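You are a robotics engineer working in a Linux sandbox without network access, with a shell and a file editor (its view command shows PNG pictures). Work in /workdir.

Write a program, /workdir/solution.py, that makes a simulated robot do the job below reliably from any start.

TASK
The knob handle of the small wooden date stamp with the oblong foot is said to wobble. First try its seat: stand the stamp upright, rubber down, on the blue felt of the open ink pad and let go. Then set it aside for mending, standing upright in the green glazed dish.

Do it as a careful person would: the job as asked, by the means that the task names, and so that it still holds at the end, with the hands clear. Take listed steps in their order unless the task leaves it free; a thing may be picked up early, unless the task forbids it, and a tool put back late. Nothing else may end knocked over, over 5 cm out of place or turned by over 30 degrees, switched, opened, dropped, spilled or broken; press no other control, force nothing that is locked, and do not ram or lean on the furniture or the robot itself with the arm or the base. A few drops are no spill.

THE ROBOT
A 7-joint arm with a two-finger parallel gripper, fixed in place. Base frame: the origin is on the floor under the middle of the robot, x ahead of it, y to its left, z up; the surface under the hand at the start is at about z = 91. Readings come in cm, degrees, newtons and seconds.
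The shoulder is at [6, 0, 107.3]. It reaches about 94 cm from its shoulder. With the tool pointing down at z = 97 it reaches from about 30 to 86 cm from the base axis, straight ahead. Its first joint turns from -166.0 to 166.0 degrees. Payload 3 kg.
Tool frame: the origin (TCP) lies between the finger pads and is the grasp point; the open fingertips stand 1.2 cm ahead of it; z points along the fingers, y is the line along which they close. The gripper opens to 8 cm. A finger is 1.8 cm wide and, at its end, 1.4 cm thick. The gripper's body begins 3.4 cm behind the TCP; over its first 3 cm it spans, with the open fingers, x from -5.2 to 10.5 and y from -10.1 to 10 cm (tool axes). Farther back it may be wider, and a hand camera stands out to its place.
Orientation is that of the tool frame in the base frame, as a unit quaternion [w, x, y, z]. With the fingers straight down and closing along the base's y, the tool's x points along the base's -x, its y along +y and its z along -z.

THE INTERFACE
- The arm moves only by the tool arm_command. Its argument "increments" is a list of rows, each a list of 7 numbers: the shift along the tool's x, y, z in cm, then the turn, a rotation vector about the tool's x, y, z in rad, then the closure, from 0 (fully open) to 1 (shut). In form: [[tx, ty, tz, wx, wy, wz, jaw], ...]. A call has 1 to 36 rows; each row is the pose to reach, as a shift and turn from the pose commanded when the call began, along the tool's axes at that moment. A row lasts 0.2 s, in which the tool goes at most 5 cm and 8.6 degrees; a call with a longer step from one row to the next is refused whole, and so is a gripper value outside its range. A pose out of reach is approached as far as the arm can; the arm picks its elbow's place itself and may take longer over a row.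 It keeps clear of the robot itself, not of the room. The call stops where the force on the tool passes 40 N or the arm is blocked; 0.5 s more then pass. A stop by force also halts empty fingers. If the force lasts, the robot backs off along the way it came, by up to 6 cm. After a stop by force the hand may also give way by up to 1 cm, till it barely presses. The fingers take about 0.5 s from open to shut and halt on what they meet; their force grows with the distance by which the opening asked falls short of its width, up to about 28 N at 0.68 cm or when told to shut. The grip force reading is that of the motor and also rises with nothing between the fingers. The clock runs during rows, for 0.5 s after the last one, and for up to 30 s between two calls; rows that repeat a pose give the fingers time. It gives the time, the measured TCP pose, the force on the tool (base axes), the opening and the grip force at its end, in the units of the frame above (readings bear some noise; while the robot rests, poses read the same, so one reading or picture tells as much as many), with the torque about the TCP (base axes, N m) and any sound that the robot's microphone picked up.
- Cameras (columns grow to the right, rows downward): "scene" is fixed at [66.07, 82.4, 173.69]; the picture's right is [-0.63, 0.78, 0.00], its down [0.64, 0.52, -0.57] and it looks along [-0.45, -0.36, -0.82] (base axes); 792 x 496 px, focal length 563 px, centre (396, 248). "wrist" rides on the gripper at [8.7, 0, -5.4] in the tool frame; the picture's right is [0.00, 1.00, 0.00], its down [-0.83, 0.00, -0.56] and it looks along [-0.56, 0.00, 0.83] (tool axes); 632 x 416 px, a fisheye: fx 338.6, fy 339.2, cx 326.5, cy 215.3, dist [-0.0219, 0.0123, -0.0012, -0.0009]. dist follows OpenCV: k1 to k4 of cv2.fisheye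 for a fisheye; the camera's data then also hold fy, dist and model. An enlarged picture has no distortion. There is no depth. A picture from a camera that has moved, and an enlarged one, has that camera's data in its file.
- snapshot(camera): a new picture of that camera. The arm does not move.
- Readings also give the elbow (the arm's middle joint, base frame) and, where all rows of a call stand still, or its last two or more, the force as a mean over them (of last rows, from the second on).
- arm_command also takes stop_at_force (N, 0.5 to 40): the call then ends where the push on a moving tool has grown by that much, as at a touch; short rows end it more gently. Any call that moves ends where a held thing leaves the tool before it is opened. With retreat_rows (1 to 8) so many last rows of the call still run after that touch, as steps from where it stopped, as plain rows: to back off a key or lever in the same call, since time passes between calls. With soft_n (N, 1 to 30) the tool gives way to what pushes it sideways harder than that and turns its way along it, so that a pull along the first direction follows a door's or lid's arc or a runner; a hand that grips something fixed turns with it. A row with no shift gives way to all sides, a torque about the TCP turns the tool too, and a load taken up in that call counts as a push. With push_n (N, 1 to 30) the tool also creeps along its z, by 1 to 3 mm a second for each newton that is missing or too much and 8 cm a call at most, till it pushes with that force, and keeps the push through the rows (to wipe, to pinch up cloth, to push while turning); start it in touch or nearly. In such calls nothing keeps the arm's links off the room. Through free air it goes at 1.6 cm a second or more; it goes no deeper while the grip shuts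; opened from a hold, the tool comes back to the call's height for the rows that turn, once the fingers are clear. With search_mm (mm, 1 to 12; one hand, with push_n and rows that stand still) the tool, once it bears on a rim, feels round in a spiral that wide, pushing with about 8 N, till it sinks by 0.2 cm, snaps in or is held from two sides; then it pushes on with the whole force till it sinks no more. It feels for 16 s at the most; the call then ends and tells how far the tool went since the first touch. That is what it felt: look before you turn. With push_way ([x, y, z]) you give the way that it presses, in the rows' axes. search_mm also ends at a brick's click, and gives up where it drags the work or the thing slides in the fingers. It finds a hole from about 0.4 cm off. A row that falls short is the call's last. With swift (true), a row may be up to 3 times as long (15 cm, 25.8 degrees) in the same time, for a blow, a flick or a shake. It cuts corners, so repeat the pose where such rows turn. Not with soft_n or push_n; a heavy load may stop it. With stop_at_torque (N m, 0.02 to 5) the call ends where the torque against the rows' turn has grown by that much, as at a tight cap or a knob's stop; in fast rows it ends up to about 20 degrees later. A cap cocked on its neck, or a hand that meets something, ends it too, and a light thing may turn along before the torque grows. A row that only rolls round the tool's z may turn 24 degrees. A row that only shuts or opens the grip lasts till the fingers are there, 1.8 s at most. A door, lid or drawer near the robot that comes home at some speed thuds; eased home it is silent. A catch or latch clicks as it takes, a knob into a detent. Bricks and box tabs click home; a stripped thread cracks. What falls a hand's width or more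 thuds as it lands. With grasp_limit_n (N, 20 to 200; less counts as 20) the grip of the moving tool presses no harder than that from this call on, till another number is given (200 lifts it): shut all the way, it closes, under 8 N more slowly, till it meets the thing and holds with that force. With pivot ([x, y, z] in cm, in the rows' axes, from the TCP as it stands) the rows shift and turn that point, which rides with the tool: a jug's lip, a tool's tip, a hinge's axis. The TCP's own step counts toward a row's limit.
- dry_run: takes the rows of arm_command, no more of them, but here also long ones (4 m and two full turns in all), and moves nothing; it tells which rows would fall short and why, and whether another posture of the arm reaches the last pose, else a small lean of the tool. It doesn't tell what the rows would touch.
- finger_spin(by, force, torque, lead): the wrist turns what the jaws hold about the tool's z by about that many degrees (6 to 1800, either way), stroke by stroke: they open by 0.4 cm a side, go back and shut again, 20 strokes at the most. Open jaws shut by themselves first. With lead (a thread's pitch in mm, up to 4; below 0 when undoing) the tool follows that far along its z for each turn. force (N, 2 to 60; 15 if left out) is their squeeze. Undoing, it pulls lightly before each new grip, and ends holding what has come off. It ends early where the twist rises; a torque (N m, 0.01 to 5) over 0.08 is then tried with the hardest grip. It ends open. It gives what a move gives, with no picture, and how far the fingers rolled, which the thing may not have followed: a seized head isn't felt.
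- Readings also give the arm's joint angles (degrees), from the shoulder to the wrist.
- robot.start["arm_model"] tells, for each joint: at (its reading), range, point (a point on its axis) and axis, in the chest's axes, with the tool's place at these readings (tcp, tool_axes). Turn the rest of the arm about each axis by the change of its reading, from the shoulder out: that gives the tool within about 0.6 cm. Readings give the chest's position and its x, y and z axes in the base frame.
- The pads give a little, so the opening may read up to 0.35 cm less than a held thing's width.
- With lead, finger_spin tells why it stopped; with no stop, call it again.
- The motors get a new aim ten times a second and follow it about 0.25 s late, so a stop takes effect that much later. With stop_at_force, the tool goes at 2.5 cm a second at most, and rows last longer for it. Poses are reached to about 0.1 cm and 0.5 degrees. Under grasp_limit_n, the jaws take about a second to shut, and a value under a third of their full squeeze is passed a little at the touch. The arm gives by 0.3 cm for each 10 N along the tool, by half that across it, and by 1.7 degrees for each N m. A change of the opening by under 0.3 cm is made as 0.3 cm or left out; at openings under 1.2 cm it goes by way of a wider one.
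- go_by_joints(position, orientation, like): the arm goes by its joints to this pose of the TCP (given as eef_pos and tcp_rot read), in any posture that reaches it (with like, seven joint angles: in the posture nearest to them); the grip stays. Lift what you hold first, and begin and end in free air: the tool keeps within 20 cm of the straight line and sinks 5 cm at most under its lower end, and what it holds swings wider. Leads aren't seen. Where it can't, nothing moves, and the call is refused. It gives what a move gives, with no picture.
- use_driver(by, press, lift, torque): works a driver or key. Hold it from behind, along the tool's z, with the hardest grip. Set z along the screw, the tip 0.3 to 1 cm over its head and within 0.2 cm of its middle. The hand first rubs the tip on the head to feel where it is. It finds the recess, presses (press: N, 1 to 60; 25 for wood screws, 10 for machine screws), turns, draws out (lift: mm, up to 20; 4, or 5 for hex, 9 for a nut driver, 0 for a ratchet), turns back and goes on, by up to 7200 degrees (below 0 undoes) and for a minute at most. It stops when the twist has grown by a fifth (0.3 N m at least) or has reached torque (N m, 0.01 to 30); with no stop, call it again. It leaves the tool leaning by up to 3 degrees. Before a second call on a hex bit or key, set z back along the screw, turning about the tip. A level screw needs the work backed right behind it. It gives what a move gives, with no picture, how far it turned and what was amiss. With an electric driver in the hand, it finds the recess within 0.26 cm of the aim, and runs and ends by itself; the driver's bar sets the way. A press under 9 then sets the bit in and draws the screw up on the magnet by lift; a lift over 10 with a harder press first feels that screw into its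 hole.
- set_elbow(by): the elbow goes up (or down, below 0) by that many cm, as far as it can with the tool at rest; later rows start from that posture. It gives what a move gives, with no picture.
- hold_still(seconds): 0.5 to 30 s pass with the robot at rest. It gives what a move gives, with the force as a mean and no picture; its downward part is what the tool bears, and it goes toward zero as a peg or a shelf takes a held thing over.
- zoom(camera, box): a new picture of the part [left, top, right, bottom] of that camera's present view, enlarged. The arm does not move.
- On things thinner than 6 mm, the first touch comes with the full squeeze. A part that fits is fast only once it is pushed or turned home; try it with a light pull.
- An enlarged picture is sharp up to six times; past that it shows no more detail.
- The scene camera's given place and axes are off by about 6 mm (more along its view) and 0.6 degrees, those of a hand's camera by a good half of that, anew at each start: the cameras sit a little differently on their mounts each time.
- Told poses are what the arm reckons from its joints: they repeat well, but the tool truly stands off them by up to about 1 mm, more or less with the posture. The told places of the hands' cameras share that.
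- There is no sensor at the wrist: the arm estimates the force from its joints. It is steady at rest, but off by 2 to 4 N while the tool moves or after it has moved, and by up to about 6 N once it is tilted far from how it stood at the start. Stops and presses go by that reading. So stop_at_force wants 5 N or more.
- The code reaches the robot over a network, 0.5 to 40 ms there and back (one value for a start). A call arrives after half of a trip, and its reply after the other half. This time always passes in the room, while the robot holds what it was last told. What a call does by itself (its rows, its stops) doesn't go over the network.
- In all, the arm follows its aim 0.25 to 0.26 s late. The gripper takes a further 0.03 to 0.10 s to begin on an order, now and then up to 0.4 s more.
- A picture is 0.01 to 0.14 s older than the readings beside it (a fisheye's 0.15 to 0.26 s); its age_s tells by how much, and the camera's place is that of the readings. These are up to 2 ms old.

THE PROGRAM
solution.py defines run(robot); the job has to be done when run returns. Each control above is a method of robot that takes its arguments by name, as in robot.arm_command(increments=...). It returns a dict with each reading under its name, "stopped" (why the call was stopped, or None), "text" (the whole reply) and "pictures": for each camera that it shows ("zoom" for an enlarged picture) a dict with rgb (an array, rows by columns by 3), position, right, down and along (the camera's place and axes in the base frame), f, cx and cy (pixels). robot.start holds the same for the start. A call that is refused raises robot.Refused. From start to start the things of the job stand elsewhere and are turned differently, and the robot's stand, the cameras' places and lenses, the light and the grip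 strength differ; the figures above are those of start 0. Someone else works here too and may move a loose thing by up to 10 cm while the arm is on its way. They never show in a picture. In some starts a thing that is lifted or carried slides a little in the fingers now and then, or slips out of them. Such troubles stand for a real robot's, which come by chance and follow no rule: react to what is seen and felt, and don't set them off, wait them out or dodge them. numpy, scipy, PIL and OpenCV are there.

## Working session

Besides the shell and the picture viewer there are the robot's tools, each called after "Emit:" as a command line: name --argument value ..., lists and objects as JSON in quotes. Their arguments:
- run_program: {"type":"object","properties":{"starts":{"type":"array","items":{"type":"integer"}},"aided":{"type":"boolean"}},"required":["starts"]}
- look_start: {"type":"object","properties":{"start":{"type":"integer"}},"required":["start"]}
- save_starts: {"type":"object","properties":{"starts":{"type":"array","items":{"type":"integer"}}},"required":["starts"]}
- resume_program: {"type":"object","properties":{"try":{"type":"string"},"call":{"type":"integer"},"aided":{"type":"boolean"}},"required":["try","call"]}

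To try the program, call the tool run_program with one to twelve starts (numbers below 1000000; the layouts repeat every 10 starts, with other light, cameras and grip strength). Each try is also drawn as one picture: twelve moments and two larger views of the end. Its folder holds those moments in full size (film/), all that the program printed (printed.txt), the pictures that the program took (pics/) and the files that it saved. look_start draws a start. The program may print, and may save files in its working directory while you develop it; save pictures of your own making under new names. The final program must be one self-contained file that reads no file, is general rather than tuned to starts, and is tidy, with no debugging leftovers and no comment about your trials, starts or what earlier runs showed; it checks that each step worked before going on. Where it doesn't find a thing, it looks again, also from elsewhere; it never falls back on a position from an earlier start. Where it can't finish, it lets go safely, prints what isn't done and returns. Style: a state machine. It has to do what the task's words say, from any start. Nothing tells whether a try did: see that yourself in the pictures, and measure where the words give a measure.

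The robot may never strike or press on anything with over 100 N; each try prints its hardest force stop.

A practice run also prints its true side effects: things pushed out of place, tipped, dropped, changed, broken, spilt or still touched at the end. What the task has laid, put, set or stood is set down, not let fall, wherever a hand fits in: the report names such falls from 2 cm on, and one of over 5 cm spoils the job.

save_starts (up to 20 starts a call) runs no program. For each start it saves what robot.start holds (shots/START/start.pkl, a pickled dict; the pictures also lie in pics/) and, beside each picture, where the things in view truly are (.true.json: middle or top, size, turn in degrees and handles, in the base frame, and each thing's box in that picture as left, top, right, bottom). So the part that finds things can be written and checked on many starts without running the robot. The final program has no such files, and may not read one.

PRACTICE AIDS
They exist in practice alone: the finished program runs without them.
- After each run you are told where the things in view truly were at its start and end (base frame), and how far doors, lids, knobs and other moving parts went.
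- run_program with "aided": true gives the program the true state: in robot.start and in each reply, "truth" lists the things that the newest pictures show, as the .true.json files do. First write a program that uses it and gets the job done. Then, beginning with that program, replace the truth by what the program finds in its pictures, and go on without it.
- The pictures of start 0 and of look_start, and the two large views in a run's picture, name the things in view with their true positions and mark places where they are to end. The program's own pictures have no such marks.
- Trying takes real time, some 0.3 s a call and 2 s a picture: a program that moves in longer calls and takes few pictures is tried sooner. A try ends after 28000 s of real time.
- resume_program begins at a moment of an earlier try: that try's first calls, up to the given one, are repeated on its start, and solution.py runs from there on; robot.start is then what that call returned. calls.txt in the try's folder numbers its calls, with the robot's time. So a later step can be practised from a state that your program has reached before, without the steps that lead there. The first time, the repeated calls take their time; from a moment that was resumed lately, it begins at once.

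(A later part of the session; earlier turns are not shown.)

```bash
                self.trouble = "no place to set the stamp down"
                return State.GIVE_UP
            self.seen_close.discard(self.goal)
            self.goal, self.put, self.attempts = "counter", None, 0
            return State.CARRY
        self.put = put
        off, twist = apart(hand.pose.place, put.place), np.linalg.norm(twist_of(put.axes.T @ hand.pose.axes))
        if off > 2 or twist > 15 or not goal_seen:
            height = self.carry_height(hand.pose.place, put.place)
            hand.travel(put.at_least(height), height)
        elif hand.pose.place[2] > put.place[2] + 2.5:
            hand.follow([put.at_least(hand.pose.place[2]), put.raised(2.0)], step=1.5)
        elif held_seen or self.attempts > 4:
            return State.SET_DOWN
        return State.CARRY

    def set_down(self):
        """Lowers the stamp until its support is felt, lets go and draws the hand back."""
        hand = self.hand
        touched = (hand.follow([self.put.raised(2.0), self.put.raised(1.1)], 0.5, stop_at_force=7)
                   and hand.lower_to_touch(self.put))
        if not touched:
            if hand.laden:
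                hand.rise()
            return State.CARRY
        self.stamp = hand.pose.then(self.held)
        hand.set_gap(self.release_gap)
        hand.wait(1.0)
        self.released_on, self.failed_holds = self.goal, []
        return self.look_again(self.stamp.outer(MIDDLE))

    def slipped(self):
        """The fingers are empty: lets the stamp come to rest and looks for it below."""
        print("The stamp slipped out of the fingers; looking for it.")
        self.stamp, self.failed_holds = self.hand.pose.then(self.held), []
        self.hand.wait(2.0)
        return self.look_again(self.hand.pose.place)

    def give_up(self):
        """Sets a held stamp down on what lies below, clears the hand and tells what is left."""
        hand = self.hand
        if hand.laden:
            hand.follow([hand.pose.raised(COUNTER + 1.5 - hand.pose.place[2])], step=0.4, stop_at_force=6)
            hand.set_gap(self.release_gap)
        hand.rise()
        left = "standing the stamp in the dish"
        print(f"Not done: {left if self.seat_tried else 'trying the seat on the felt, and ' + left} ({self.trouble}).")


def run(robot):
    Job(robot).run()
E
sed -i 's/        self.failed_holds = \[\]$/        self.failed_holds, self.failed_goals = [], set()\n        self.release_gap = OPEN/' dev/p3_job.py
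cat > dev/dbg.py <<'E'


# ======== dev only
import pickle as _pk, traceback as _tb, time as _tm
class _Proxy:
    def __init__(s, r):
        s._r=r; s.start=r.start; s.Refused=r.Refused; s.T={}; s.log=[]; s.job=None; s.f=open('trace.txt','w'); s.state=''; s.clock=0; s.upd(r.start)
    def upd(s,r):
        for t in r.get('truth',[]): s.T[t['name']+('T' if 'top' in t else '')]=t
        s.clock=r.get('clock',s.clock)
    def p(s,*a): print(*a,file=s.f,flush=True)
    def __getattr__(s,n):
        def call(**k):
            try: r=getattr(s._r,n)(**k)
            except s.Refused as e: s.p('   REFUSED',n,str(e)[:150]); raise
            s.upd(r); s.calls=s.__dict__.get('calls',0)+1
            if n=='snapshot':
                c=k['camera'];h=s.job.hand
                s.log.append(dict(tag=s.state,cam=c,pic=r['pictures'][c],truth=r.get('truth',[]),pose=tuple(h.pose),gap=h.gap,jaw=h.jaw,mount=s.job.mount and tuple(s.job.mount),held=s.job.held and tuple(s.job.held),stamp=s.job.stamp and tuple(s.job.stamp)))
            elif n=='dry_run':
                if 'would fall short' in r: s.p('   dry:',r['text'][:140])
            elif r.get('stopped') or 'out of reach' in r['text']: s.p('   stop:',(r['stopped'] or '')[:60],[l[:130] for l in r['text'].split('\n') if 'out of reach' in l],r['eef_pos'],r['ft_force'],'gap',r['finger_gap'])
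            return r
        return call
def run(robot):
    np.set_printoptions(precision=2,suppress=True,linewidth=200)
    P=_Proxy(robot); J=Job(P); P.job=J
    def wrapm(n):
        f=getattr(J,n)
        def g():
            P.state=n; t0=_tm.process_time(); r=f(); h=J.hand; t=P.T.get('date stamp'); o=''
            st=h.pose.then(J.held) if h.laden and J.held else J.stamp
            if t and st: o=f"err{st.outer(UP*3.5)-t['centre']} dyaw{wrap(st.yaw-t['yaw'],180):.0f} tilt{st.tilt:.0f}/{t['tilt']} true{t['centre']}"
            for k,kk in (('felt','ink padT'),('dish','quince bowlT')):
                if J.places[k] and kk in P.T and (n=='survey' or k==J.goal): o+=f" {k}{apart(J.places[k].place,P.T[kk]['top']):.1f}"
            P.p(f"{n}->{r.name if r else ''} c{P.calls} t{P.clock:.0f} cpu{_tm.process_time()-t0:.1f} pic{len(P.log)} {J.goal} {o} gap{h.gap} z{h.pose.place[2]:.1f} lean{yaw_and_tilt(h.pose.axes)[1][1]:.0f} q{np.round(h.joints).astype(int)}")
            return r
        setattr(J,n,g)
    for n in ('survey','inspect','pick','carry','set_down','slipped','give_up'): wrapm(n)
    _ss=search_stamp
    def ss(patches,*a,**k):
        r=_ss(patches,*a,**k)
        if len(patches)>1: P.p('   fit',r[0].place,f'tilt{r[0].tilt:.0f} match{r[1]:.2f}','mount',J.mount and np.r_[J.mount.place,twist_of(J.mount.axes)])
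        return r
    globals()['search_stamp']=ss
    if '_pre' in globals(): _pre(J,P)
    try: J.run()
    except Exception: P.p(_tb.format_exc()); raise
    finally: _pk.dump(P.log,open('log.pkl','wb')); globals()['search_stamp']=_ss
E
cat > mk.sh <<'E'
#!/bin/bash
cd /workdir; cat dev/p0_head.py dev/p1_vision.py dev/p2_hand.py dev/p3_job.py > dev/core.py
cat dev/core.py "$@" > solution.py; python -m py_compile solution.py
E
chmod +x mk.sh; ./mk.sh dev/dbg.py; python dev/t_vis.py | cut -c1-420
```

```text
felt scene 128 med [1.1  0.44] max [5.01 2.07] t 0.057
  miss ['006:1lost', '006:5left_dish']
  bad [('41start', np.float64(5.0), 2), ('900075start', np.float64(3.3), 1)]
felt wrist 78 med [0.34 0.34] max [1.11 2.7 ] t 0.009
  miss ['41start', '006:8hover', '006:8held', '006:8over_felt', '006:8low_felt', '006:8touch_felt', '006:8left_felt', '006:8down', '006:9low_felt']
  bad [('34start', np.float64(1.0), -1), ('42start', np.float64(1.0), -1), ('47start', np.float64(0.9), 1), ('006:8hover', np.float64(0.9), -1), ('006:8held', np.float64(1.1), 0), ('006:9lost', np.float64(0.9), 0)]
dish scene 131 med [0.89 0.  ] max [3.55 0.  ] t 0.072
  miss []
  bad [('39start', np.float64(3.6), 0)]
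dish wrist 103 med [0.63 0.  ] max [2.62 0.  ] t 0.014
  miss ['006:1down', '006:4touch_dish', '006:5touch_dish', '006:6touch_dish', '006:8hover']
  bad [('2start', np.float64(1.8), 0), ('7start', np.float64(1.0), 0), ('12start', np.float64(1.5), 0), ('13start', np.float64(1.9), 0), ('14start', np.float64(1.8), 0), ('15start', np.float64(1.1), 0), ('18start', np.float64(1.4), 0), ('21start', np.float64(1.3), 0), ('22start', np.float64(2.6), 0), ('24start', np.float64(1.5), 0), ('26start', np.float64(1.0), 0), ('29start', np.float64(1.0), 0), ('31start', np.floa
```

Emit:
run_program --starts '[0,1,8,9]' --aided true

```text
start 0: the program ran to its end; ended at 114 s after 106 calls; force stops 0; side effects: none; picture: runs/008_start0/film.png
truly, at the start (base frame, cm): date stamp middle [33.7, 47.2, 94.5], turned -117.0 degrees; ink pad top [2.0, 72.4, 92.4], turned -171.0 degrees; quince bowl top [57.4, 41.7, 91.7], turned -31.0 degrees; ink pad middle [2.6, 68.8, 91.8], turned -171.0 degrees; wick reel middle [25.0, 66.7, 92.5], turned 0.0 degrees
truly, at the end (base frame, cm): date stamp middle [57.0, 42.0, 95.2], turned 139.0 degrees; ink pad top [2.0, 72.4, 92.4], turned -171.0 degrees; quince bowl top [57.4, 41.7, 91.7], turned -31.0 degrees; green glazed dish middle [57.4, 41.7, 94.1], turned -31.0 degrees
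Done: the stamp stood free on the felt and now stands in the dish.

start 1: the program ran to its end; ended at 92 s after 76 calls; force stops 0; side effects: none; picture: runs/008_start1/film.png
truly, at the start (base frame, cm): date stamp middle [34.2, 32.8, 94.5], turned 141.0 degrees; ink pad top [0.2, 69.4, 92.4], turned 3.0 degrees; quince bowl top [56.2, 35.7, 91.7], turned 66.0 degrees; ink pad middle [0.0, 73.0, 91.8], turned 3.0 degrees
truly, at the end (base frame, cm): date stamp middle [55.8, 35.7, 95.2], turned 124.0 degrees; ink pad top [0.2, 69.4, 92.4], turned 3.0 degrees; quince bowl top [56.2, 35.7, 91.7], turned 66.0 degrees; green glazed dish middle [56.2, 35.7, 94.1], turned 66.0 degrees; wick reel middle [49.0, 64.1, 92.5], turned -45.0 degrees
Done: the stamp stood free on the felt and now stands in the dish.

start 8: the program ran to its end; ended at 833 s after 696 calls; force stops 0; side effects: date stamp tipped; date stamp was let fall 5 cm into its place; picture: runs/008_start8/film.png
truly, at the start (base frame, cm): date stamp middle [15.1, 63.6, 94.5], turned -29.0 degrees; ink pad top [12.5, 89.4, 92.4], turned 173.0 degrees; quince bowl top [38.5, 46.5, 91.7], turned 66.0 degrees; green glazed dish middle [38.5, 46.5, 94.1], turned 66.0 degrees
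truly, at the end (base frame, cm): date stamp middle [13.5, 54.6, 93.2], turned 87.0 degrees; ink pad top [12.5, 89.4, 92.4], turned 173.0 degrees; quince bowl top [38.5, 46.5, 91.7], turned 66.0 degrees; wick reel middle [34.1, 79.2, 92.5], turned -45.0 degrees; ink pad middle [12.0, 85.9, 91.8], turned 173.0 degrees; green glazed dish middle [38.5, 46.5, 94.1], turned 66.0 degrees
The stamp slipped out of the fingers; looking for it.
The stamp slipped out of the fingers; looking for it.
The stamp slipped out of the fingers; looking for it.
Not done: trying the seat on the felt, and standing the stamp in the dish (the arm finds no way to take the stamp there).

start 9: the program ran to its end; ended at 143 s after 120 calls; force stops 0; side effects: none; picture: runs/008_start9/film.png
truly, at the start (base frame, cm): date stamp middle [18.7, 39.1, 94.5], turned -153.0 degrees; ink pad top [16.1, 82.9, 92.4], turned 91.0 degrees; quince bowl top [55.6, 40.9, 91.7], turned -25.0 degrees; wick reel middle [32.0, 60.2, 92.5], turned -45.0 degrees; green glazed dish middle [55.6, 40.9, 94.1], turned -25.0 degrees
truly, at the end (base frame, cm): date stamp middle [55.6, 40.4, 95.2], turned -143.0 degrees; ink pad top [16.0, 83.0, 92.4], turned 91.0 degrees; quince bowl top [55.6, 40.9, 91.7], turned -25.0 degrees; green glazed dish middle [55.6, 40.9, 94.1], turned -25.0 degrees; wick reel middle [32.0, 60.2, 92.5], turned -45.0 degrees
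The stamp slipped out of the fingers; looking for it.
Done: the stamp stood free on the felt and now stands in the dish.
```

```bash
cd /workdir; cut -c1-215 runs/008_start9/trace.txt; echo; head -32 runs/008_start8/trace.txt | cut -c1-215; wc -l runs/008_start8/trace.txt
```

```text
survey->INSPECT c10 t12 cpu0.5 pic3 None  felt0.8 dish0.6 gap8.01 z111.3 lean-20 q[ 94  35   2  66 -21  72  71]
   fit [18.51 39.06 91.17] tilt0 match0.86 mount [-0.18 -0.04  0.41 -0.39  0.06  0.16]
inspect->PICK c18 t22 cpu0.7 pic5 None err[-0.23 -0.05  0.17] dyaw0 tilt0/0 true[18.7, 39.1, 94.5] gap8.01 z112.9 lean0 q[ 96 -37 -23 142 -14  73 -23]
pick->CARRY c27 t35 cpu1.6 pic8 felt err[-0.23 -0.13  0.13] dyaw0 tilt0/0 true[18.7, 39.1, 98.8] felt0.8 gap2.64 z101.0 lean20 q[108 -25 -31 152 -42  50 -83]
carry->CARRY c31 t40 cpu0.2 pic10 felt err[-0.1  -0.12  0.03] dyaw-0 tilt0/2 true[15.6, 83.0, 98.9] felt0.8 gap2.64 z101.1 lean22 q[  92   48  -13   64    7   48 -172]
carry->CARRY c37 t43 cpu0.2 pic13 felt err[-0.24 -0.08  0.09] dyaw1 tilt0/3 true[16.1, 83.1, 98.8] felt0.2 gap2.64 z101.0 lean22 q[  93   48  -15   63    7   48 -173]
carry->CARRY c39 t44 cpu0.1 pic14 felt err[-0.22 -0.19  0.03] dyaw0 tilt0/3 true[16.1, 83.3, 98.0] felt0.3 gap2.64 z100.2 lean23 q[  93   48  -14   65    7   45 -173]
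carry->SET_DOWN c40 t44 cpu0.1 pic15 felt err[-0.21 -0.26  0.  ] dyaw2 tilt2/3 true[16.1, 83.3, 98.0] felt0.7 gap2.64 z100.2 lean23 q[  93   48  -14   65    7   45 -173]
   stop: stopped in row 11: the force on the tool changed by as much  [] [15.77, 83.44, 98.3] [-1.3, -0.3, 0.6] gap 2.64
set_down->INSPECT c44 t51 cpu0.0 pic15 felt err[-0.24 -0.53  0.24] dyaw2 tilt0/0 true[16.0, 84.1, 95.9] felt0.6 gap8.01 z98.3 lean25 q[  93   49  -14   66    8   42 -171]
   dry: would fall short: row 2, 3, 4, 5, 6, 7, 8, 9 (row 2: the arm is stretched; short by 1.0 cm and 4.0 degrees; another posture of the arm reach
   dry: would fall short: row 2, 3, 4, 5, 6, 7, 8 (row 2: the arm is stretched; short by 3.5 cm and 8.0 degrees; another posture of the arm reaches 
   fit [15.75 84.07 92.56] tilt1 match0.81 mount [-0.18 -0.04  0.41 -0.39  0.06  0.16]
inspect->PICK c61 t72 cpu1.0 pic18 felt err[-0.31 -0.14  0.16] dyaw0 tilt0/0 true[16.0, 84.1, 95.9] felt0.3 gap8.01 z110.1 lean-20 q[108  42 -27  61   4  65  44]
   dry: would fall short: row 2, 3, 4, 5, 6, 7, 8, 9, 10, 11, 12 (row 2: the arm is stretched; short by 0.1 cm and 8.0 degrees; another posture of t
pick->CARRY c73 t90 cpu0.5 pic21 dish err[-0.24 -0.24  0.21] dyaw0 tilt0/1 true[15.9, 84.2, 102.7] dish0.6 gap2.64 z105.0 lean28 q[  98   48  -21   61    4   48 -155]
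   stop: stopped in row 11: the held thing left the tool; the command [] [33.12, 64.85, 104.97] [-2.2, 0.6, -1.4] gap 0.0
carry->CARRY c77 t94 cpu0.2 pic23 dish err[-16.51  14.76   1.56] dyaw21 tilt0/0 true[32.2, 69.2, 94.5] dish0.6 gap0.0 z105.0 lean30 q[ 100   20  -34  110   -4   26 -154]
carry->SLIPPED c77 t94 cpu0.0 pic23 dish err[-16.51  14.76   1.56] dyaw21 tilt0/0 true[32.2, 69.2, 94.5] dish0.6 gap0.0 z105.0 lean30 q[ 100   20  -34  110   -4   26 -154]
slipped->INSPECT c78 t96 cpu0.0 pic23 dish err[ 0.99 -4.15  8.32] dyaw7 tilt3/0 true[32.1, 69.2, 94.5] dish0.6 gap0.0 z105.0 lean30 q[ 100   20  -34  109   -4   26 -154]
   fit [31.78 69.11 91.09] tilt1 match0.83 mount [-0.18 -0.04  0.41 -0.39  0.06  0.16]
inspect->PICK c91 t110 cpu1.0 pic26 dish err[-0.32 -0.02  0.09] dyaw-1 tilt0/0 true[32.1, 69.2, 94.5] dish0.6 gap8.01 z112.8 lean-0 q[ 98  34 -45  72  23  83 -49]
pick->CARRY c100 t120 cpu0.5 pic29 dish err[-0.04  0.16  0.01] dyaw-1 tilt0/1 true[31.9, 69.0, 102.8] dish0.6 gap2.68 z104.9 lean-0 q[ 94  43 -40  66  26  79 -53]
carry->CARRY c104 t125 cpu1.0 pic31 dish err[-0.25  0.2  -0.04] dyaw1 tilt0/2 true[55.5, 41.2, 102.9] dish0.6 gap2.68 z105.0 lean1 q[ 86  28 -55  96  24  69 -55]
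carry->CARRY c106 t126 cpu0.1 pic32 dish err[-0.18  0.24 -0.05] dyaw3 tilt0/1 true[55.5, 40.7, 97.3] dish0.2 gap2.68 z99.5 lean0 q[ 85  31 -53 101  28  62 -58]
carry->SET_DOWN c107 t126 cpu0.1 pic33 dish err[-0.16  0.29 -0.24] dyaw2 tilt1/1 true[55.5, 40.7, 97.4] dish0.3 gap2.68 z99.5 lean0 q[ 85  31 -53 101  28  62 -58]
   stop: stopped in row 14: the force on the tool changed by as much  [] [55.55, 40.59, 97.32] [-0.9, -0.3, 2.0] gap 2.68
set_down->INSPECT c111 t134 cpu0.0 pic33 dish err[-0.16  0.32 -0.19] dyaw2 tilt0/0 true[55.6, 40.4, 95.2] dish0.3 gap7.99 z97.3 lean-1 q[ 84  32 -52 104  29  58 -59]
   fit [55.38 40.5  91.63] tilt1 match0.92 mount [-0.18 -0.04  0.41 -0.39  0.06  0.16]
inspect->DONE c120 t143 cpu0.8 pic35 dish err[-0.17  0.01 -0.07] dyaw-2 tilt0/0 true[55.6, 40.4, 95.2] dish0.2 gap7.99 z112.9 lean0 q[  68   26  -41   80   17   79 -138]

survey->INSPECT c9 t8 cpu0.6 pic3 None  felt0.6 dish0.5 gap8.0 z111.3 lean-20 q[ 75  33  24  73 -28  62  44]
   fit [15.19 63.5  91.13] tilt1 match0.80 mount [ 0.12 -0.02 -0.2  -0.29  0.33  0.1 ]
inspect->PICK c17 t17 cpu0.8 pic5 None err[ 0.08 -0.17  0.13] dyaw0 tilt0/0 true[15.1, 63.6, 94.5] gap8.0 z112.9 lean-0 q[ 47  11  33  98  -6  73 -53]
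pick->CARRY c27 t33 cpu2.6 pic8 felt err[ 0.02 -0.11  0.08] dyaw0 tilt0/0 true[15.2, 63.5, 98.8] felt0.6 gap2.73 z101.0 lean42 q[ 51  13  29 123 -77  18 -93]
carry->CARRY c31 t36 cpu0.2 pic10 felt err[ 0.23 -0.08  0.03] dyaw-2 tilt0/2 true[12.6, 89.0, 98.7] felt0.6 gap2.67 z100.9 lean42 q[  64   62   40   57  -58   33 -151]
carry->CARRY c37 t39 cpu0.2 pic13 felt err[ 0.15 -0.22 -0.04] dyaw-1 tilt0/8 true[12.6, 89.2, 98.8] felt0.6 gap2.67 z101.0 lean46 q[  65   60   36   60  -61   28 -144]
carry->CARRY c43 t43 cpu0.2 pic16 felt err[ 0.24 -0.06  0.05] dyaw-1 tilt0/8 true[12.5, 88.9, 98.7] felt0.6 gap2.67 z101.0 lean43 q[  65   59   37   60  -58   32 -148]
carry->CARRY c49 t48 cpu0.2 pic19 felt err[ 0.11 -0.   -0.03] dyaw0 tilt0/5 true[12.6, 88.9, 98.6] felt0.6 gap2.67 z100.9 lean40 q[  67   60   36   56  -56   36 -149]
carry->CARRY c51 t49 cpu0.1 pic20 felt err[ 0.19 -0.06 -0.02] dyaw-0 tilt0/5 true[12.5, 89.9, 98.0] felt0.5 gap2.67 z100.3 lean40 q[  68   64   37   50  -55   38 -154]
carry->CARRY c57 t52 cpu0.2 pic23 felt err[ 0.19 -0.07 -0.06] dyaw0 tilt0/5 true[12.4, 90.0, 98.7] felt0.5 gap2.67 z101.0 lean40 q[  69   64   36   50  -53   38 -156]
carry->CARRY c63 t56 cpu0.2 pic26 felt err[ 0.19 -0.12 -0.07] dyaw-0 tilt0/7 true[12.5, 90.0, 98.7] felt0.5 gap2.67 z101.0 lean40 q[  68   64   38   49  -57   39 -154]
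carry->CARRY c69 t61 cpu0.2 pic29 felt err[ 0.23 -0.22 -0.08] dyaw1 tilt0/8 true[12.4, 90.1, 98.6] felt0.5 gap2.64 z100.9 lean37 q[  71   66   38   44  -54   44 -157]
carry->CARRY c73 t63 cpu0.2 pic32 counter err[ 0.15 -0.13 -0.09] dyaw-0 tilt4/8 true[12.4, 90.0, 107.6] gap2.64 z109.9 lean37 q[  78   68   39   25  -49   57 -167]
carry->CARRY c76 t67 cpu0.1 pic33 counter err[ 0.27 -0.12 -0.05] dyaw1 tilt0/4 true[14.9, 63.6, 102.7] gap2.64 z105.1 lean32 q[  32   10   49  124  -32   19 -156]
   stop: stopped in row 5: the held thing left the tool; the commande [] [14.82, 63.43, 100.73] [-1.1, 0.8, -1.1] gap 0.0
carry->CARRY c78 t68 cpu0.2 pic34 counter err[0.18 9.23 1.53] dyaw-57 tilt0/97 true[15.0, 54.2, 93.1] gap0.0 z100.7 lean30 q[  38   15   43  124  -44   18 -148]
carry->SLIPPED c78 t68 cpu0.0 pic34 counter err[0.18 9.23 1.53] dyaw-57 tilt0/97 true[15.0, 54.2, 93.1] gap0.0 z100.7 lean30 q[  38   15   43  124  -44   18 -148]
slipped->INSPECT c79 t71 cpu0.0 pic34 counter err[0.29 9.2  5.85] dyaw-32 tilt0/91 true[14.8, 54.3, 92.5] gap0.0 z100.7 lean30 q[  38   15   43  124  -43   18 -148]
   fit [13.36 57.24 92.32] tilt88 match0.83 mount [ 0.12 -0.02 -0.2  -0.29  0.33  0.1 ]
inspect->PICK c93 t86 cpu1.0 pic37 counter err[ 0.08 -0.21 -0.08] dyaw-0 tilt88/91 true[14.8, 54.3, 92.5] gap8.0 z113.0 lean0 q[ 25  -2  50 112   2  70 -91]
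pick->CARRY c103 t102 cpu4.5 pic40 counter err[ 0.09 -0.2   0.08] dyaw-1 tilt88/86 true[14.8, 54.2, 104.8] gap2.73 z105.0 lean12 q[ 31   7  53 115 -12  72 -27]
carry->CARRY c106 t105 cpu0.3 pic41 counter err[0.19 0.07 0.16] dyaw-2 tilt13/12 true[17.0, 62.0, 102.8] gap2.73 z105.0 lean83 q[ 77  45  31  80 -82 125 -47]
carry->CARRY c108 t108 cpu0.6 pic42 counter err[ 0.58 -0.12  0.05] dyaw-3 tilt0/8 true[16.5, 62.1, 96.4] gap2.73 z98.7 lean87 q[ 79  53  30  77 -85 127 -45]
carry->SET_DOWN c109 t108 cpu0.1 pic43 counter err[ 0.61 -0.1  -0.  ] dyaw-3 tilt1/8 true[16.5, 62.1, 96.4] gap2.73 z98.7 lean87 q[ 79  53  30  77 -85 127 -45]
   stop: stopped in row 11: the force on the tool changed by as much  [] [16.93, 62.11, 97.09] [-0.3, -2.3, 3.7] gap 2.73
   stop: stopped in row 4: the force on the tool changed by as much a [] [16.91, 62.08, 97.07] [-0.5, -2.9, 3.5] gap 2.73
set_down->INSPECT c114 t116 cpu0.0 pic43 counter err[ 1.05 -0.05  0.29] dyaw-2 tilt0/0 true[16.0, 62.1, 94.5] gap5.54 z97.1 lean87 q[ 80  54  30  76 -84 126 -45]
   fit [16.09 62.04 91.14] tilt1 match0.84 mount [ 0.12 -0.02 -0.2  -0.29  0.33  0.1 ]
inspect->PICK c124 t129 cpu0.7 pic45 counter err[ 0.03 -0.08  0.14] dyaw1 tilt0/0 true[16.0, 62.1, 94.5] gap8.0 z112.8 lean-0 q[  33   42   71   77  -39   87 -140]
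pick->SURVEY c125 t129 cpu0.1 pic46 felt err[ 0.03 -0.08  0.14] dyaw1 tilt0/0 true[16.0, 62.1, 94.5] felt0.5 gap8.0 z112.8 lean-0 q[  33   42   71   77  -39   87 -140]
survey->INSPECT c131 t138 cpu0.2 pic48 felt err[ 0.03 -0.08  0.14] dyaw1 tilt0/0 true[16.0, 62.1, 94.5] felt0.2 dish0.3 gap8.0 z111.2 lean-20 q[ 47  47  52  63 -25  67 -31]
   fit [16.01 62.01 91.06] tilt0 match0.85 mount [ 0.12 -0.02 -0.2  -0.29  0.33  0.1 ]
148 runs/008_start8/trace.txt
```

```bash
cd /workdir; cat mk.sh; wc -l dev/p*.py dev/dbg.py; cat dev/p0_head.py dev/p1_vision.py
```

```text
#!/bin/bash
cd /workdir; cat dev/p0_head.py dev/p1_vision.py dev/p2_hand.py dev/p3_job.py > dev/core.py
cat dev/core.py "$@" > solution.py; python -m py_compile solution.py
  105 dev/p0_head.py
  294 dev/p1_vision.py
  198 dev/p2_hand.py
  507 dev/p3_job.py
   62 dev/proto.py
   25 dev/proto2.py
   49 dev/dbg.py
 1240 total
"""Stands the date stamp on the felt of the ink pad, lets go, and then stands it in the green dish.

Lengths are in cm and angles in degrees, all in the base frame.
"""
from enum import Enum, auto
from itertools import product
from typing import NamedTuple

import cv2
import numpy as np
from scipy.optimize import least_squares, minimize
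from scipy.spatial.transform import Rotation

# The things of the job.
COUNTER = 91.0
FELT_TOP, FELT_HALF = COUNTER + 1.4, np.array([4.8, 2.9])
PAD_TOP, PAD_HALF = COUNTER + 1.6, np.array([5.5, 10.8])  # covers the lid on either side of the felt
DISH_FLOOR, DISH_RIM, GLAZE_RADIUS = COUNTER + 0.7, COUNTER + 6.2, 10.15
DISH_SECTION = ([5.0, 7.5, 9.3, 10.5, 11.6, 11.7], [0.7, 2.0, 4.0, 6.2, 6.2, 0.0])  # radius, height
CLUTTER_TOP = COUNTER + 3.2

# The stamp in its own frame: origin under the rubber, x along the foot, z up the handle.
FOOT_HALF, RUBBER_TOP, FOOT_TOP = np.array([3.0, 1.5]), 0.3, 1.85
HANDLE_SECTION = [(FOOT_TOP, 0.8), (3.4, 0.7), (5.55, 1.42), (6.55, 1.1), (6.95, 0.5)]  # height, radius
KNOB = np.array([0.0, 0.0, 5.5])
MIDDLE = np.array([0.0, 0.0, 2.8])


# ---------------------------------------------------------------- geometry

UP = np.array([0.0, 0.0, 1.0])
FINGERS_DOWN = np.diag([1.0, -1.0, -1.0])


def turn(vector):
    return Rotation.from_rotvec(vector, degrees=True).as_matrix()


def spin(yaw):
    return turn(UP * yaw)


def twist_of(axes):
    return Rotation.from_matrix(axes).as_rotvec(degrees=True)


def wrap(angle, period=360.0):
    return (angle + period / 2) % period - period / 2


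def heading(vector):
    return float(np.degrees(np.arctan2(vector[1], vector[0])))


def unit(vector):
    return vector / np.maximum(np.linalg.norm(vector, axis=-1, keepdims=True), 1e-9)


def apart(a, b):
    """Distance seen from above."""
    return np.linalg.norm((np.asarray(a) - b)[..., :2], axis=-1)


def tool_axes(yaw, lean=0.0):
    """Fingers down with the camera on the side `yaw`; a lean above 0 lifts the camera's side."""
    return spin(yaw) @ FINGERS_DOWN @ turn([0, lean, 0])


def yaw_and_tilt(axes):
    """Splits a tool orientation into a turn about the vertical and a tilt in the tool's axes."""
    _, _, z, w = Rotation.from_matrix(axes @ FINGERS_DOWN).as_quat()
    yaw = wrap(np.degrees(2 * np.arctan2(z, w)))
    return yaw, twist_of(tool_axes(yaw).T @ axes)


class Pose(NamedTuple):
    place: np.ndarray
    axes: np.ndarray

    @property
    def yaw(self):
        return heading(self.axes[:, 0])

    @property
    def tilt(self):
        return float(np.degrees(np.arccos(np.clip(self.axes[2, 2], -1, 1))))

    def outer(self, points):
        return points @ self.axes.T + self.place

    def inner(self, points):
        return (points - self.place) @ self.axes

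    def then(self, other):
        """`other`, which is given in this pose's frame, in the outer frame."""
        return Pose(self.outer(other.place), self.axes @ other.axes)

    def inverse(self):
        return Pose(-self.place @ self.axes, self.axes.T)

    def raised(self, by):
        return Pose(self.place + UP * by, self.axes)

    def at_least(self, height):
        return self.raised(max(0.0, height - self.place[2]))


# ---------------------------------------------------------------- pictures

def ramp(value, zero, one):
    return np.clip((value - zero) / (one - zero), 0, 1)


def disc(size):
    return cv2.getStructuringElement(cv2.MORPH_ELLIPSE, (size, size))


def meet_level(eye, rays, height):
    """Where rays meet a level plane; far away for those that do not."""
    return eye + rays * (eye[2] - height) / np.maximum(-rays[..., 2:], 1e-3)


def level_grid(around, extent, cell, height):
    steps = np.arange(-extent, extent, cell)
    return np.stack(np.broadcast_arrays(around[0] + steps, around[1] + steps[:, None], height), -1)


def woodiness(rgb):
    """How strongly each pixel has the yellow-brown of the stamp; 0 for other hues."""
    hue, saturation, _ = cv2.split(cv2.cvtColor(rgb / np.float32(255), cv2.COLOR_RGB2HSV))
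    red, green, blue = cv2.split(rgb)
    bleached = ramp(red, 200, 245)
    return (np.sqrt(np.maximum(green - blue - 6, 0) / 80) * ramp(hue, 17, 23)
            * ramp(hue - 18 * bleached, 52, 44) * ramp(saturation + 0.2 * bleached, 0.36, 0.5))


def colour_cast(rgb):
    """The tint of the brightest greyish pixels, which mostly show the white robot."""
    pixels = rgb.reshape(-1, 3)
    pixels = pixels[(pixels.max(1) < 250) & (pixels.min(1) > 0.6 * pixels.max(1) + 10)]
    if len(pixels) < 200:
        return np.ones(3, np.float32)
    pixels = pixels[pixels.min(1) >= np.percentile(pixels.min(1), 85)]
    return np.clip(np.median(pixels / pixels[:, 1:2], 0), 0.8, 1.3)


class View:
    """A picture with its camera, pinhole or fisheye; `mount` corrects the camera's told pose."""

    def __init__(self, picture, mount=Pose(np.zeros(3), np.eye(3))):
        self.fisheye = picture.get("model") == "fisheye"
        rgb = cv2.GaussianBlur(np.asarray(picture["rgb"], np.float32), (0, 0), 0.7)
        self.rgb = rgb / colour_cast(rgb[-len(rgb) // 6:] if self.fisheye else rgb)
        self.told = Pose(np.array(picture["position"]),
                         np.column_stack([picture[k] for k in ("right", "down", "along")]))
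        self.camera = self.told.then(mount)
        self.focal = np.array([picture["f"], picture.get("fy", picture["f"])])
        self.centre = np.array([picture["cx"], picture["cy"]])
        self.angles = np.linspace(0, 1.5, 600)
        if self.fisheye:
            self.radii = self.angles * np.polyval([*picture["dist"][::-1], 1], self.angles ** 2)
        else:
            self.radii = np.tan(self.angles)

    def pixels(self, points):
        seen = self.camera.inner(points)
        angle = np.arctan2(np.hypot(seen[..., 0], seen[..., 1]), seen[..., 2])
        radius = np.interp(angle, self.angles, self.radii, right=99)
        return unit(seen[..., :2]) * radius[..., None] * self.focal + self.centre

    def rays(self, pixels):
        flat = (pixels - self.centre) / self.focal
        angle = np.interp(np.linalg.norm(flat, axis=-1), self.radii, self.angles)[..., None]
        return np.concatenate([unit(flat) * np.sin(angle), np.cos(angle)], -1) @ self.camera.axes.T

    def on_level(self, pixels, height):
        return meet_level(self.camera.place, self.rays(pixels), height)

    def shows(self, points):
        pixels = self.pixels(points)
        return ((pixels > 1) & (pixels < np.array(self.rgb.shape[1::-1]) - 2)).all(-1)

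    def colours(self, grid):
        return cv2.remap(self.rgb, self.pixels(grid).astype(np.float32), None, cv2.INTER_LINEAR)

    def blank(self, points):
        """Paints out what lies behind the points' outline."""
        cv2.fillConvexPoly(self.rgb, cv2.convexHull(self.pixels(points).astype(np.int32)), (0, 0, 0))


def find_mount(first, second, around):
    """The hand camera's offset on its mount that makes the counter's specks agree in two views, or None."""
    grid = level_grid(around, 16, 0.1, COUNTER)
    maps = []
    for view in (first, second):
        grey = np.log(view.colours(grid)[..., 1] + 20)
        specks = cv2.GaussianBlur(grey, (0, 0), 1) - cv2.GaussianBlur(grey, (0, 0), 6)
        maps.append(np.clip(128 + 200 * specks, 0, 255).astype(np.uint8))
    shared = cv2.erode((first.shows(grid) & second.shows(grid)).astype(np.uint8), disc(31))
    corners = cv2.goodFeaturesToTrack(maps[0], 400, 0.03, 8, mask=shared)
    if corners is None:
        return None
    there = cv2.calcOpticalFlowPyrLK(maps[0], maps[1], corners, None, winSize=(31, 31), maxLevel=2)[0]
    back = cv2.calcOpticalFlowPyrLK(maps[1], maps[0], there, None, winSize=(31, 31), maxLevel=2)[0]
    sure = (np.linalg.norm(back - corners, axis=-1) < 0.5) & (np.linalg.norm(there - corners, axis=-1) < 20)
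    if sure.sum() < 60:
        return None
    rays = [view.camera.inner(grid[0, 0] + np.pad(spots[sure] * 0.1, ((0, 0), (0, 1))))
            for view, spots in ((first, corners), (second, there))]
    spread = np.array([0.3, 0.3, 0.5, 0.4, 0.4, 0.4])

    def misses(offset):
        cameras = [view.told.then(Pose(offset[:3], turn(offset[3:]))) for view in (first, second)]
        a, b = [meet_level(camera.place, ray @ camera.axes.T, COUNTER) for camera, ray in zip(cameras, rays)]
        return (a - b)[:, :2]

    offset = np.zeros(6)
    for scale in (0.4, 0.15, 0.06):
        offset = least_squares(lambda o: np.r_[misses(o).ravel(), 0.05 * o / spread], offset,
                               loss="cauchy", f_scale=scale).x
    if (np.linalg.norm(misses(offset), axis=1) < 0.1).sum() < 50 or np.abs(offset / spread).max() > 4:
        return None
    return Pose(offset[:3], turn(offset[3:]))


def outlines(mask, least=40):
    found = cv2.findContours(mask.astype(np.uint8), cv2.RETR_EXTERNAL, cv2.CHAIN_APPROX_NONE)[0]
    return [line[:, 0] for line in found if cv2.contourArea(line) >= least]


def find_felt(view):
    """The pose of the blue felt's top, or None unless it shows at its full length and width."""
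    red, green, blue = cv2.split(view.rgb)
    excess = blue - np.maximum(red, green)
    mask = (excess > 0.2 * blue) & (excess > np.maximum(14, 0.4 * cv2.dilate(excess, disc(7))))
    mask = cv2.morphologyEx(mask.astype(np.uint8), cv2.MORPH_OPEN, disc(3))
    pieces = [view.on_level(line, FELT_TOP)[:, :2].astype(np.float32) for line in outlines(mask)]
    pieces = [p for p in pieces if np.linalg.norm(p, axis=1).max() < 125 and np.ptp(p, axis=0).max() < 13]
    best, least = None, 0.9 if view.fisheye else 2.0
    for piece in pieces:
        joined = np.vstack([p for p in pieces if apart(p.mean(0), piece.mean(0)) < 9])
        for points in (piece, joined):
            middle, size, yaw = cv2.minAreaRect(points)
            misfit = np.abs(np.sort(size)[::-1] - 2 * FELT_HALF).max()
            if misfit < least and cv2.contourArea(cv2.convexHull(points)) > 0.75 * size[0] * size[1]:
                best = Pose(np.array([*middle, FELT_TOP]), spin(yaw + 90 * (size[1] > size[0])))
                least = misfit
    return best


def find_dish(view):
    """The pose of the dish's floor, from the circle where the green glaze meets the clay rim, or None."""
    red, green, blue = cv2.split(view.rgb)
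    mask = (green > 1.08 * red) & (green > 1.15 * blue) & (green - np.minimum(red, blue) > 14)
    mask = cv2.morphologyEx(mask.astype(np.uint8), cv2.MORPH_OPEN, disc(5))
    clay = cv2.dilate(((red > 1.2 * green) & (red > 1.4 * blue) & (red > 55)).astype(np.uint8), disc(9))
    edge = np.vstack([line[clay[line[:, 1], line[:, 0]] > 0] for line in outlines(mask, 300)] + [np.zeros((0, 2))])
    points = view.on_level(edge, DISH_RIM)[:, :2]
    points = points[np.linalg.norm(points, axis=1) < 130]
    if len(points) < 30:
        return None
    points = points[np.unique(np.round(points / 0.4), axis=0, return_index=True)[1]]
    a, b = points[np.random.default_rng(0).integers(len(points), size=(2, 1200))]
    rise = np.sqrt(np.maximum(GLAZE_RADIUS ** 2 - apart(a, b) ** 2 / 4, 0))
    centres = (a + b) / 2 + unit(b - a)[:, ::-1] * [1, -1] * rise[:, None]
    centre = centres[(np.abs(apart(points, centres[:, None]) - GLAZE_RADIUS) < 0.35).sum(1).argmax()]
    rim = points[np.abs(apart(points, centre) - GLAZE_RADIUS) < 0.6]
    if len(rim) < 10:
        return None
    centre = least_squares(lambda c: np.r_[apart(rim, c[:2]) - c[2], 2 * (c[2] - GLAZE_RADIUS)],
                           [*centre, GLAZE_RADIUS], loss="soft_l1", f_scale=0.15).x[:2]
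    sectors = {int(heading(p - centre) // 10) for p in rim}
    inside = np.array([[*(centre + offset), DISH_RIM] for offset in product(range(-6, 7, 2), repeat=2)])
    pixels = view.pixels(inside[view.shows(inside)]).astype(int)
    if len(sectors) < 13 or mask[pixels[:, 1], pixels[:, 0]].sum() < 0.4 * max(len(pixels), 10):
        return None
    return Pose(np.array([*centre, DISH_FLOOR]), np.eye(3))


def find_wood(view, around, extent):
    """The middles of all wood-coloured things of about the stamp's size near a place."""
    cell = 0.25
    grid = level_grid(around, extent, cell, COUNTER + MIDDLE[2])
    wood = woodiness(view.colours(grid))
    wood[apart(grid, view.camera.place) > 3 * (view.camera.place[2] - COUNTER)] = 0
    wood = cv2.morphologyEx(cv2.GaussianBlur(wood, (0, 0), 0.7), cv2.MORPH_OPEN, disc(5))
    strong = wood > np.maximum(0.3, 0.55 * cv2.dilate(wood, np.ones((25, 25), np.uint8)))
    count, labels = cv2.connectedComponents(cv2.morphologyEx(strong.astype(np.uint8), cv2.MORPH_CLOSE, disc(5)))
    blobs = [labels == label for label in range(1, count)]
    return [grid[blob].mean(0) for blob in blobs if 6 < blob.sum() * cell ** 2 < 110 and wood[blob].max() > 0.45]


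# ---------------------------------------------------------------- the stamp's model in pictures

FOOT_CORNERS = np.array(list(product(FOOT_HALF[0] * np.array([-1, 1]), FOOT_HALF[1] * np.array([-1, 1]),
                                     (RUBBER_TOP, FOOT_TOP))))
FOOT_FACES = [[0, 1, 3, 2], [4, 5, 7, 6], [0, 1, 5, 4], [2, 3, 7, 6], [0, 2, 6, 4], [1, 3, 7, 5]]
HANDLE_RINGS = np.array([[radius * np.cos(a), radius * np.sin(a), height]
                         for height, radius in HANDLE_SECTION for a in np.arange(14) * np.pi / 7])
STAMP_POINTS = np.vstack([FOOT_CORNERS, HANDLE_RINGS])
STAMP_HULL = np.vstack([STAMP_POINTS, FOOT_CORNERS[::2] * [0.95, 0.9, 0]])
RUBBER_FACE, NECK_AREA, KNOB_AREA = 5, 7, 8


class Patch:
    """A small undistorted cut of a view around one place, to compare with poses of the stamp."""

    SIZE, WIDTH = 144, 14.0

    def __init__(self, view, place, hidden=()):
        along = unit(place - view.camera.place)
        right = unit(np.cross(view.camera.axes[:, 1], along))
        self.camera = Pose(view.camera.place, np.column_stack([right, np.cross(along, right), along]))
        self.focal = self.SIZE / self.WIDTH * np.linalg.norm(place - view.camera.place)
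        steps = (np.arange(self.SIZE) - self.SIZE / 2) / self.focal
        grid = self.camera.outer(np.stack(np.broadcast_arrays(steps, steps[:, None], 1.0), -1))
        wood = cv2.morphologyEx(woodiness(view.colours(grid)), cv2.MORPH_CLOSE, disc(3))
        self.wood = cv2.morphologyEx(wood, cv2.MORPH_OPEN, disc(7))
        usable = view.shows(grid).astype(np.uint8)
        for corners in hidden:
            cv2.fillConvexPoly(usable, cv2.convexHull(self.pixels(corners)), 0, shift=4)
        self.usable = usable > 0
        self.values = self.wood[self.usable].astype(float)

    def pixels(self, points):
        seen = self.camera.inner(points)
        return ((seen[:, :2] / np.maximum(seen[:, 2:], 1) * self.focal + self.SIZE / 2) * 16).astype(np.int32)

    def draw(self, stamp):
        """Numbers the pixels by the part of the stamp that they show; 0 is the background."""
        pixels = self.pixels(stamp.outer(STAMP_POINTS))
        eye = stamp.inner(self.camera.place)
        facing = np.column_stack([eye < FOOT_CORNERS[0], eye > FOOT_CORNERS[-1]]).ravel()
        foot = [(face + 1, pixels[FOOT_FACES[face]]) for face in np.flatnonzero(facing)]
        handle = [(NECK_AREA, cv2.convexHull(pixels[8:36])), (KNOB_AREA, cv2.convexHull(pixels[22:]))]
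        labels = np.zeros((self.SIZE, self.SIZE), np.uint8)
        for label, polygon in foot + handle if facing[5] else handle + foot:
            cv2.fillConvexPoly(labels, polygon, int(label), shift=4)
        return labels

    @staticmethod
    def explained(labels, values):
        """The share of the values' spread that a shade for each part explains."""
        counts = np.bincount(labels, minlength=9)
        means = np.bincount(labels, values, minlength=9) / np.maximum(counts, 1)
        shades = np.maximum(means, 0.3 * means.max())
        shades[KNOB_AREA] = max(means[KNOB_AREA], 0.6 * means.max())
        shades[0], shades[RUBBER_FACE] = min(means[0], 0.25 * means.max()), 0
        squares = values @ values
        rest = squares - counts @ (shades * (2 * means - shades))
        return 1 - rest / max(squares - values.sum() ** 2 / max(len(values), 1), 1.0) if squares > 20 else 0.0

    def score(self, stamp):
        return self.explained(self.draw(stamp)[self.usable], self.values)

    def match(self, stamp):
        """As `score`, but blind to whatever else lies in the patch."""
        labels = self.draw(stamp)
        near = (cv2.dilate(labels, disc(19)) > 0) & self.usable
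        return self.explained(labels[near], self.wood[near].astype(float))


def fit_stamp(patches, stamp, free, effort=1.0, about=MIDDLE, cost=None):
    """Moves a pose to where it fits best. Each row of `free` is a step [shift, turn] that it may take."""
    pivot = stamp.outer(about)

    def moved(amounts):
        change = amounts @ free
        axes = turn(change[3:]) @ stamp.axes
        return Pose(pivot + change[:3] - axes @ about, axes)

    def badness(amounts):
        pose = moved(amounts)
        return (cost(pose) if cost else 0.0) - np.mean([patch.score(pose) for patch in patches])

    amounts = np.zeros(len(free))
    for size in (1.0, 0.4, -0.2)[:int(np.ceil(effort * 3))]:
        result = minimize(badness, amounts, method="Nelder-Mead", options={
            "initial_simplex": amounts + size * np.eye(len(free) + 1, len(free), -1),
            "maxfev": 45 * len(free), "xatol": 0.02, "fatol": 2e-4})
        amounts = result.x
    return moved(amounts), -result.fun


ANY_WAY = np.diag([0.6, 0.6, 0.6, 12.0, 12.0, 12.0])
ON_A_LEVEL = ANY_WAY[[0, 1, 5]]
RESTING_WAYS = ([spin(yaw) for yaw in range(0, 180, 20)]
                + [spin(yaw) @ turn(tip) for tip in ([91, 0, 0], [0, 113, 0], [60, 0, 0]) for yaw in range(0, 360, 20)])


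def search_stamp(patches, place, keep=6):
    """The pose near a place, standing or lying, that fits best, and how well it matches."""
    guesses = [Pose(place - axes @ MIDDLE, axes) for axes in RESTING_WAYS]
    scores = np.array([np.mean([patch.score(guess) for patch in patches]) for guess in guesses])
    chosen = {int(scores[:9].argmax()), *np.argsort(-scores)[:keep].tolist()}
    free = ANY_WAY if len(patches) > 1 else ON_A_LEVEL
    rough = max((fit_stamp(patches, guesses[i], free, 0.3) for i in chosen), key=lambda fit: fit[1])[0]
    stamp = fit_stamp(patches, rough, free)[0] if len(patches) > 1 else rough
    return stamp, min(patch.match(stamp) for patch in patches)
```

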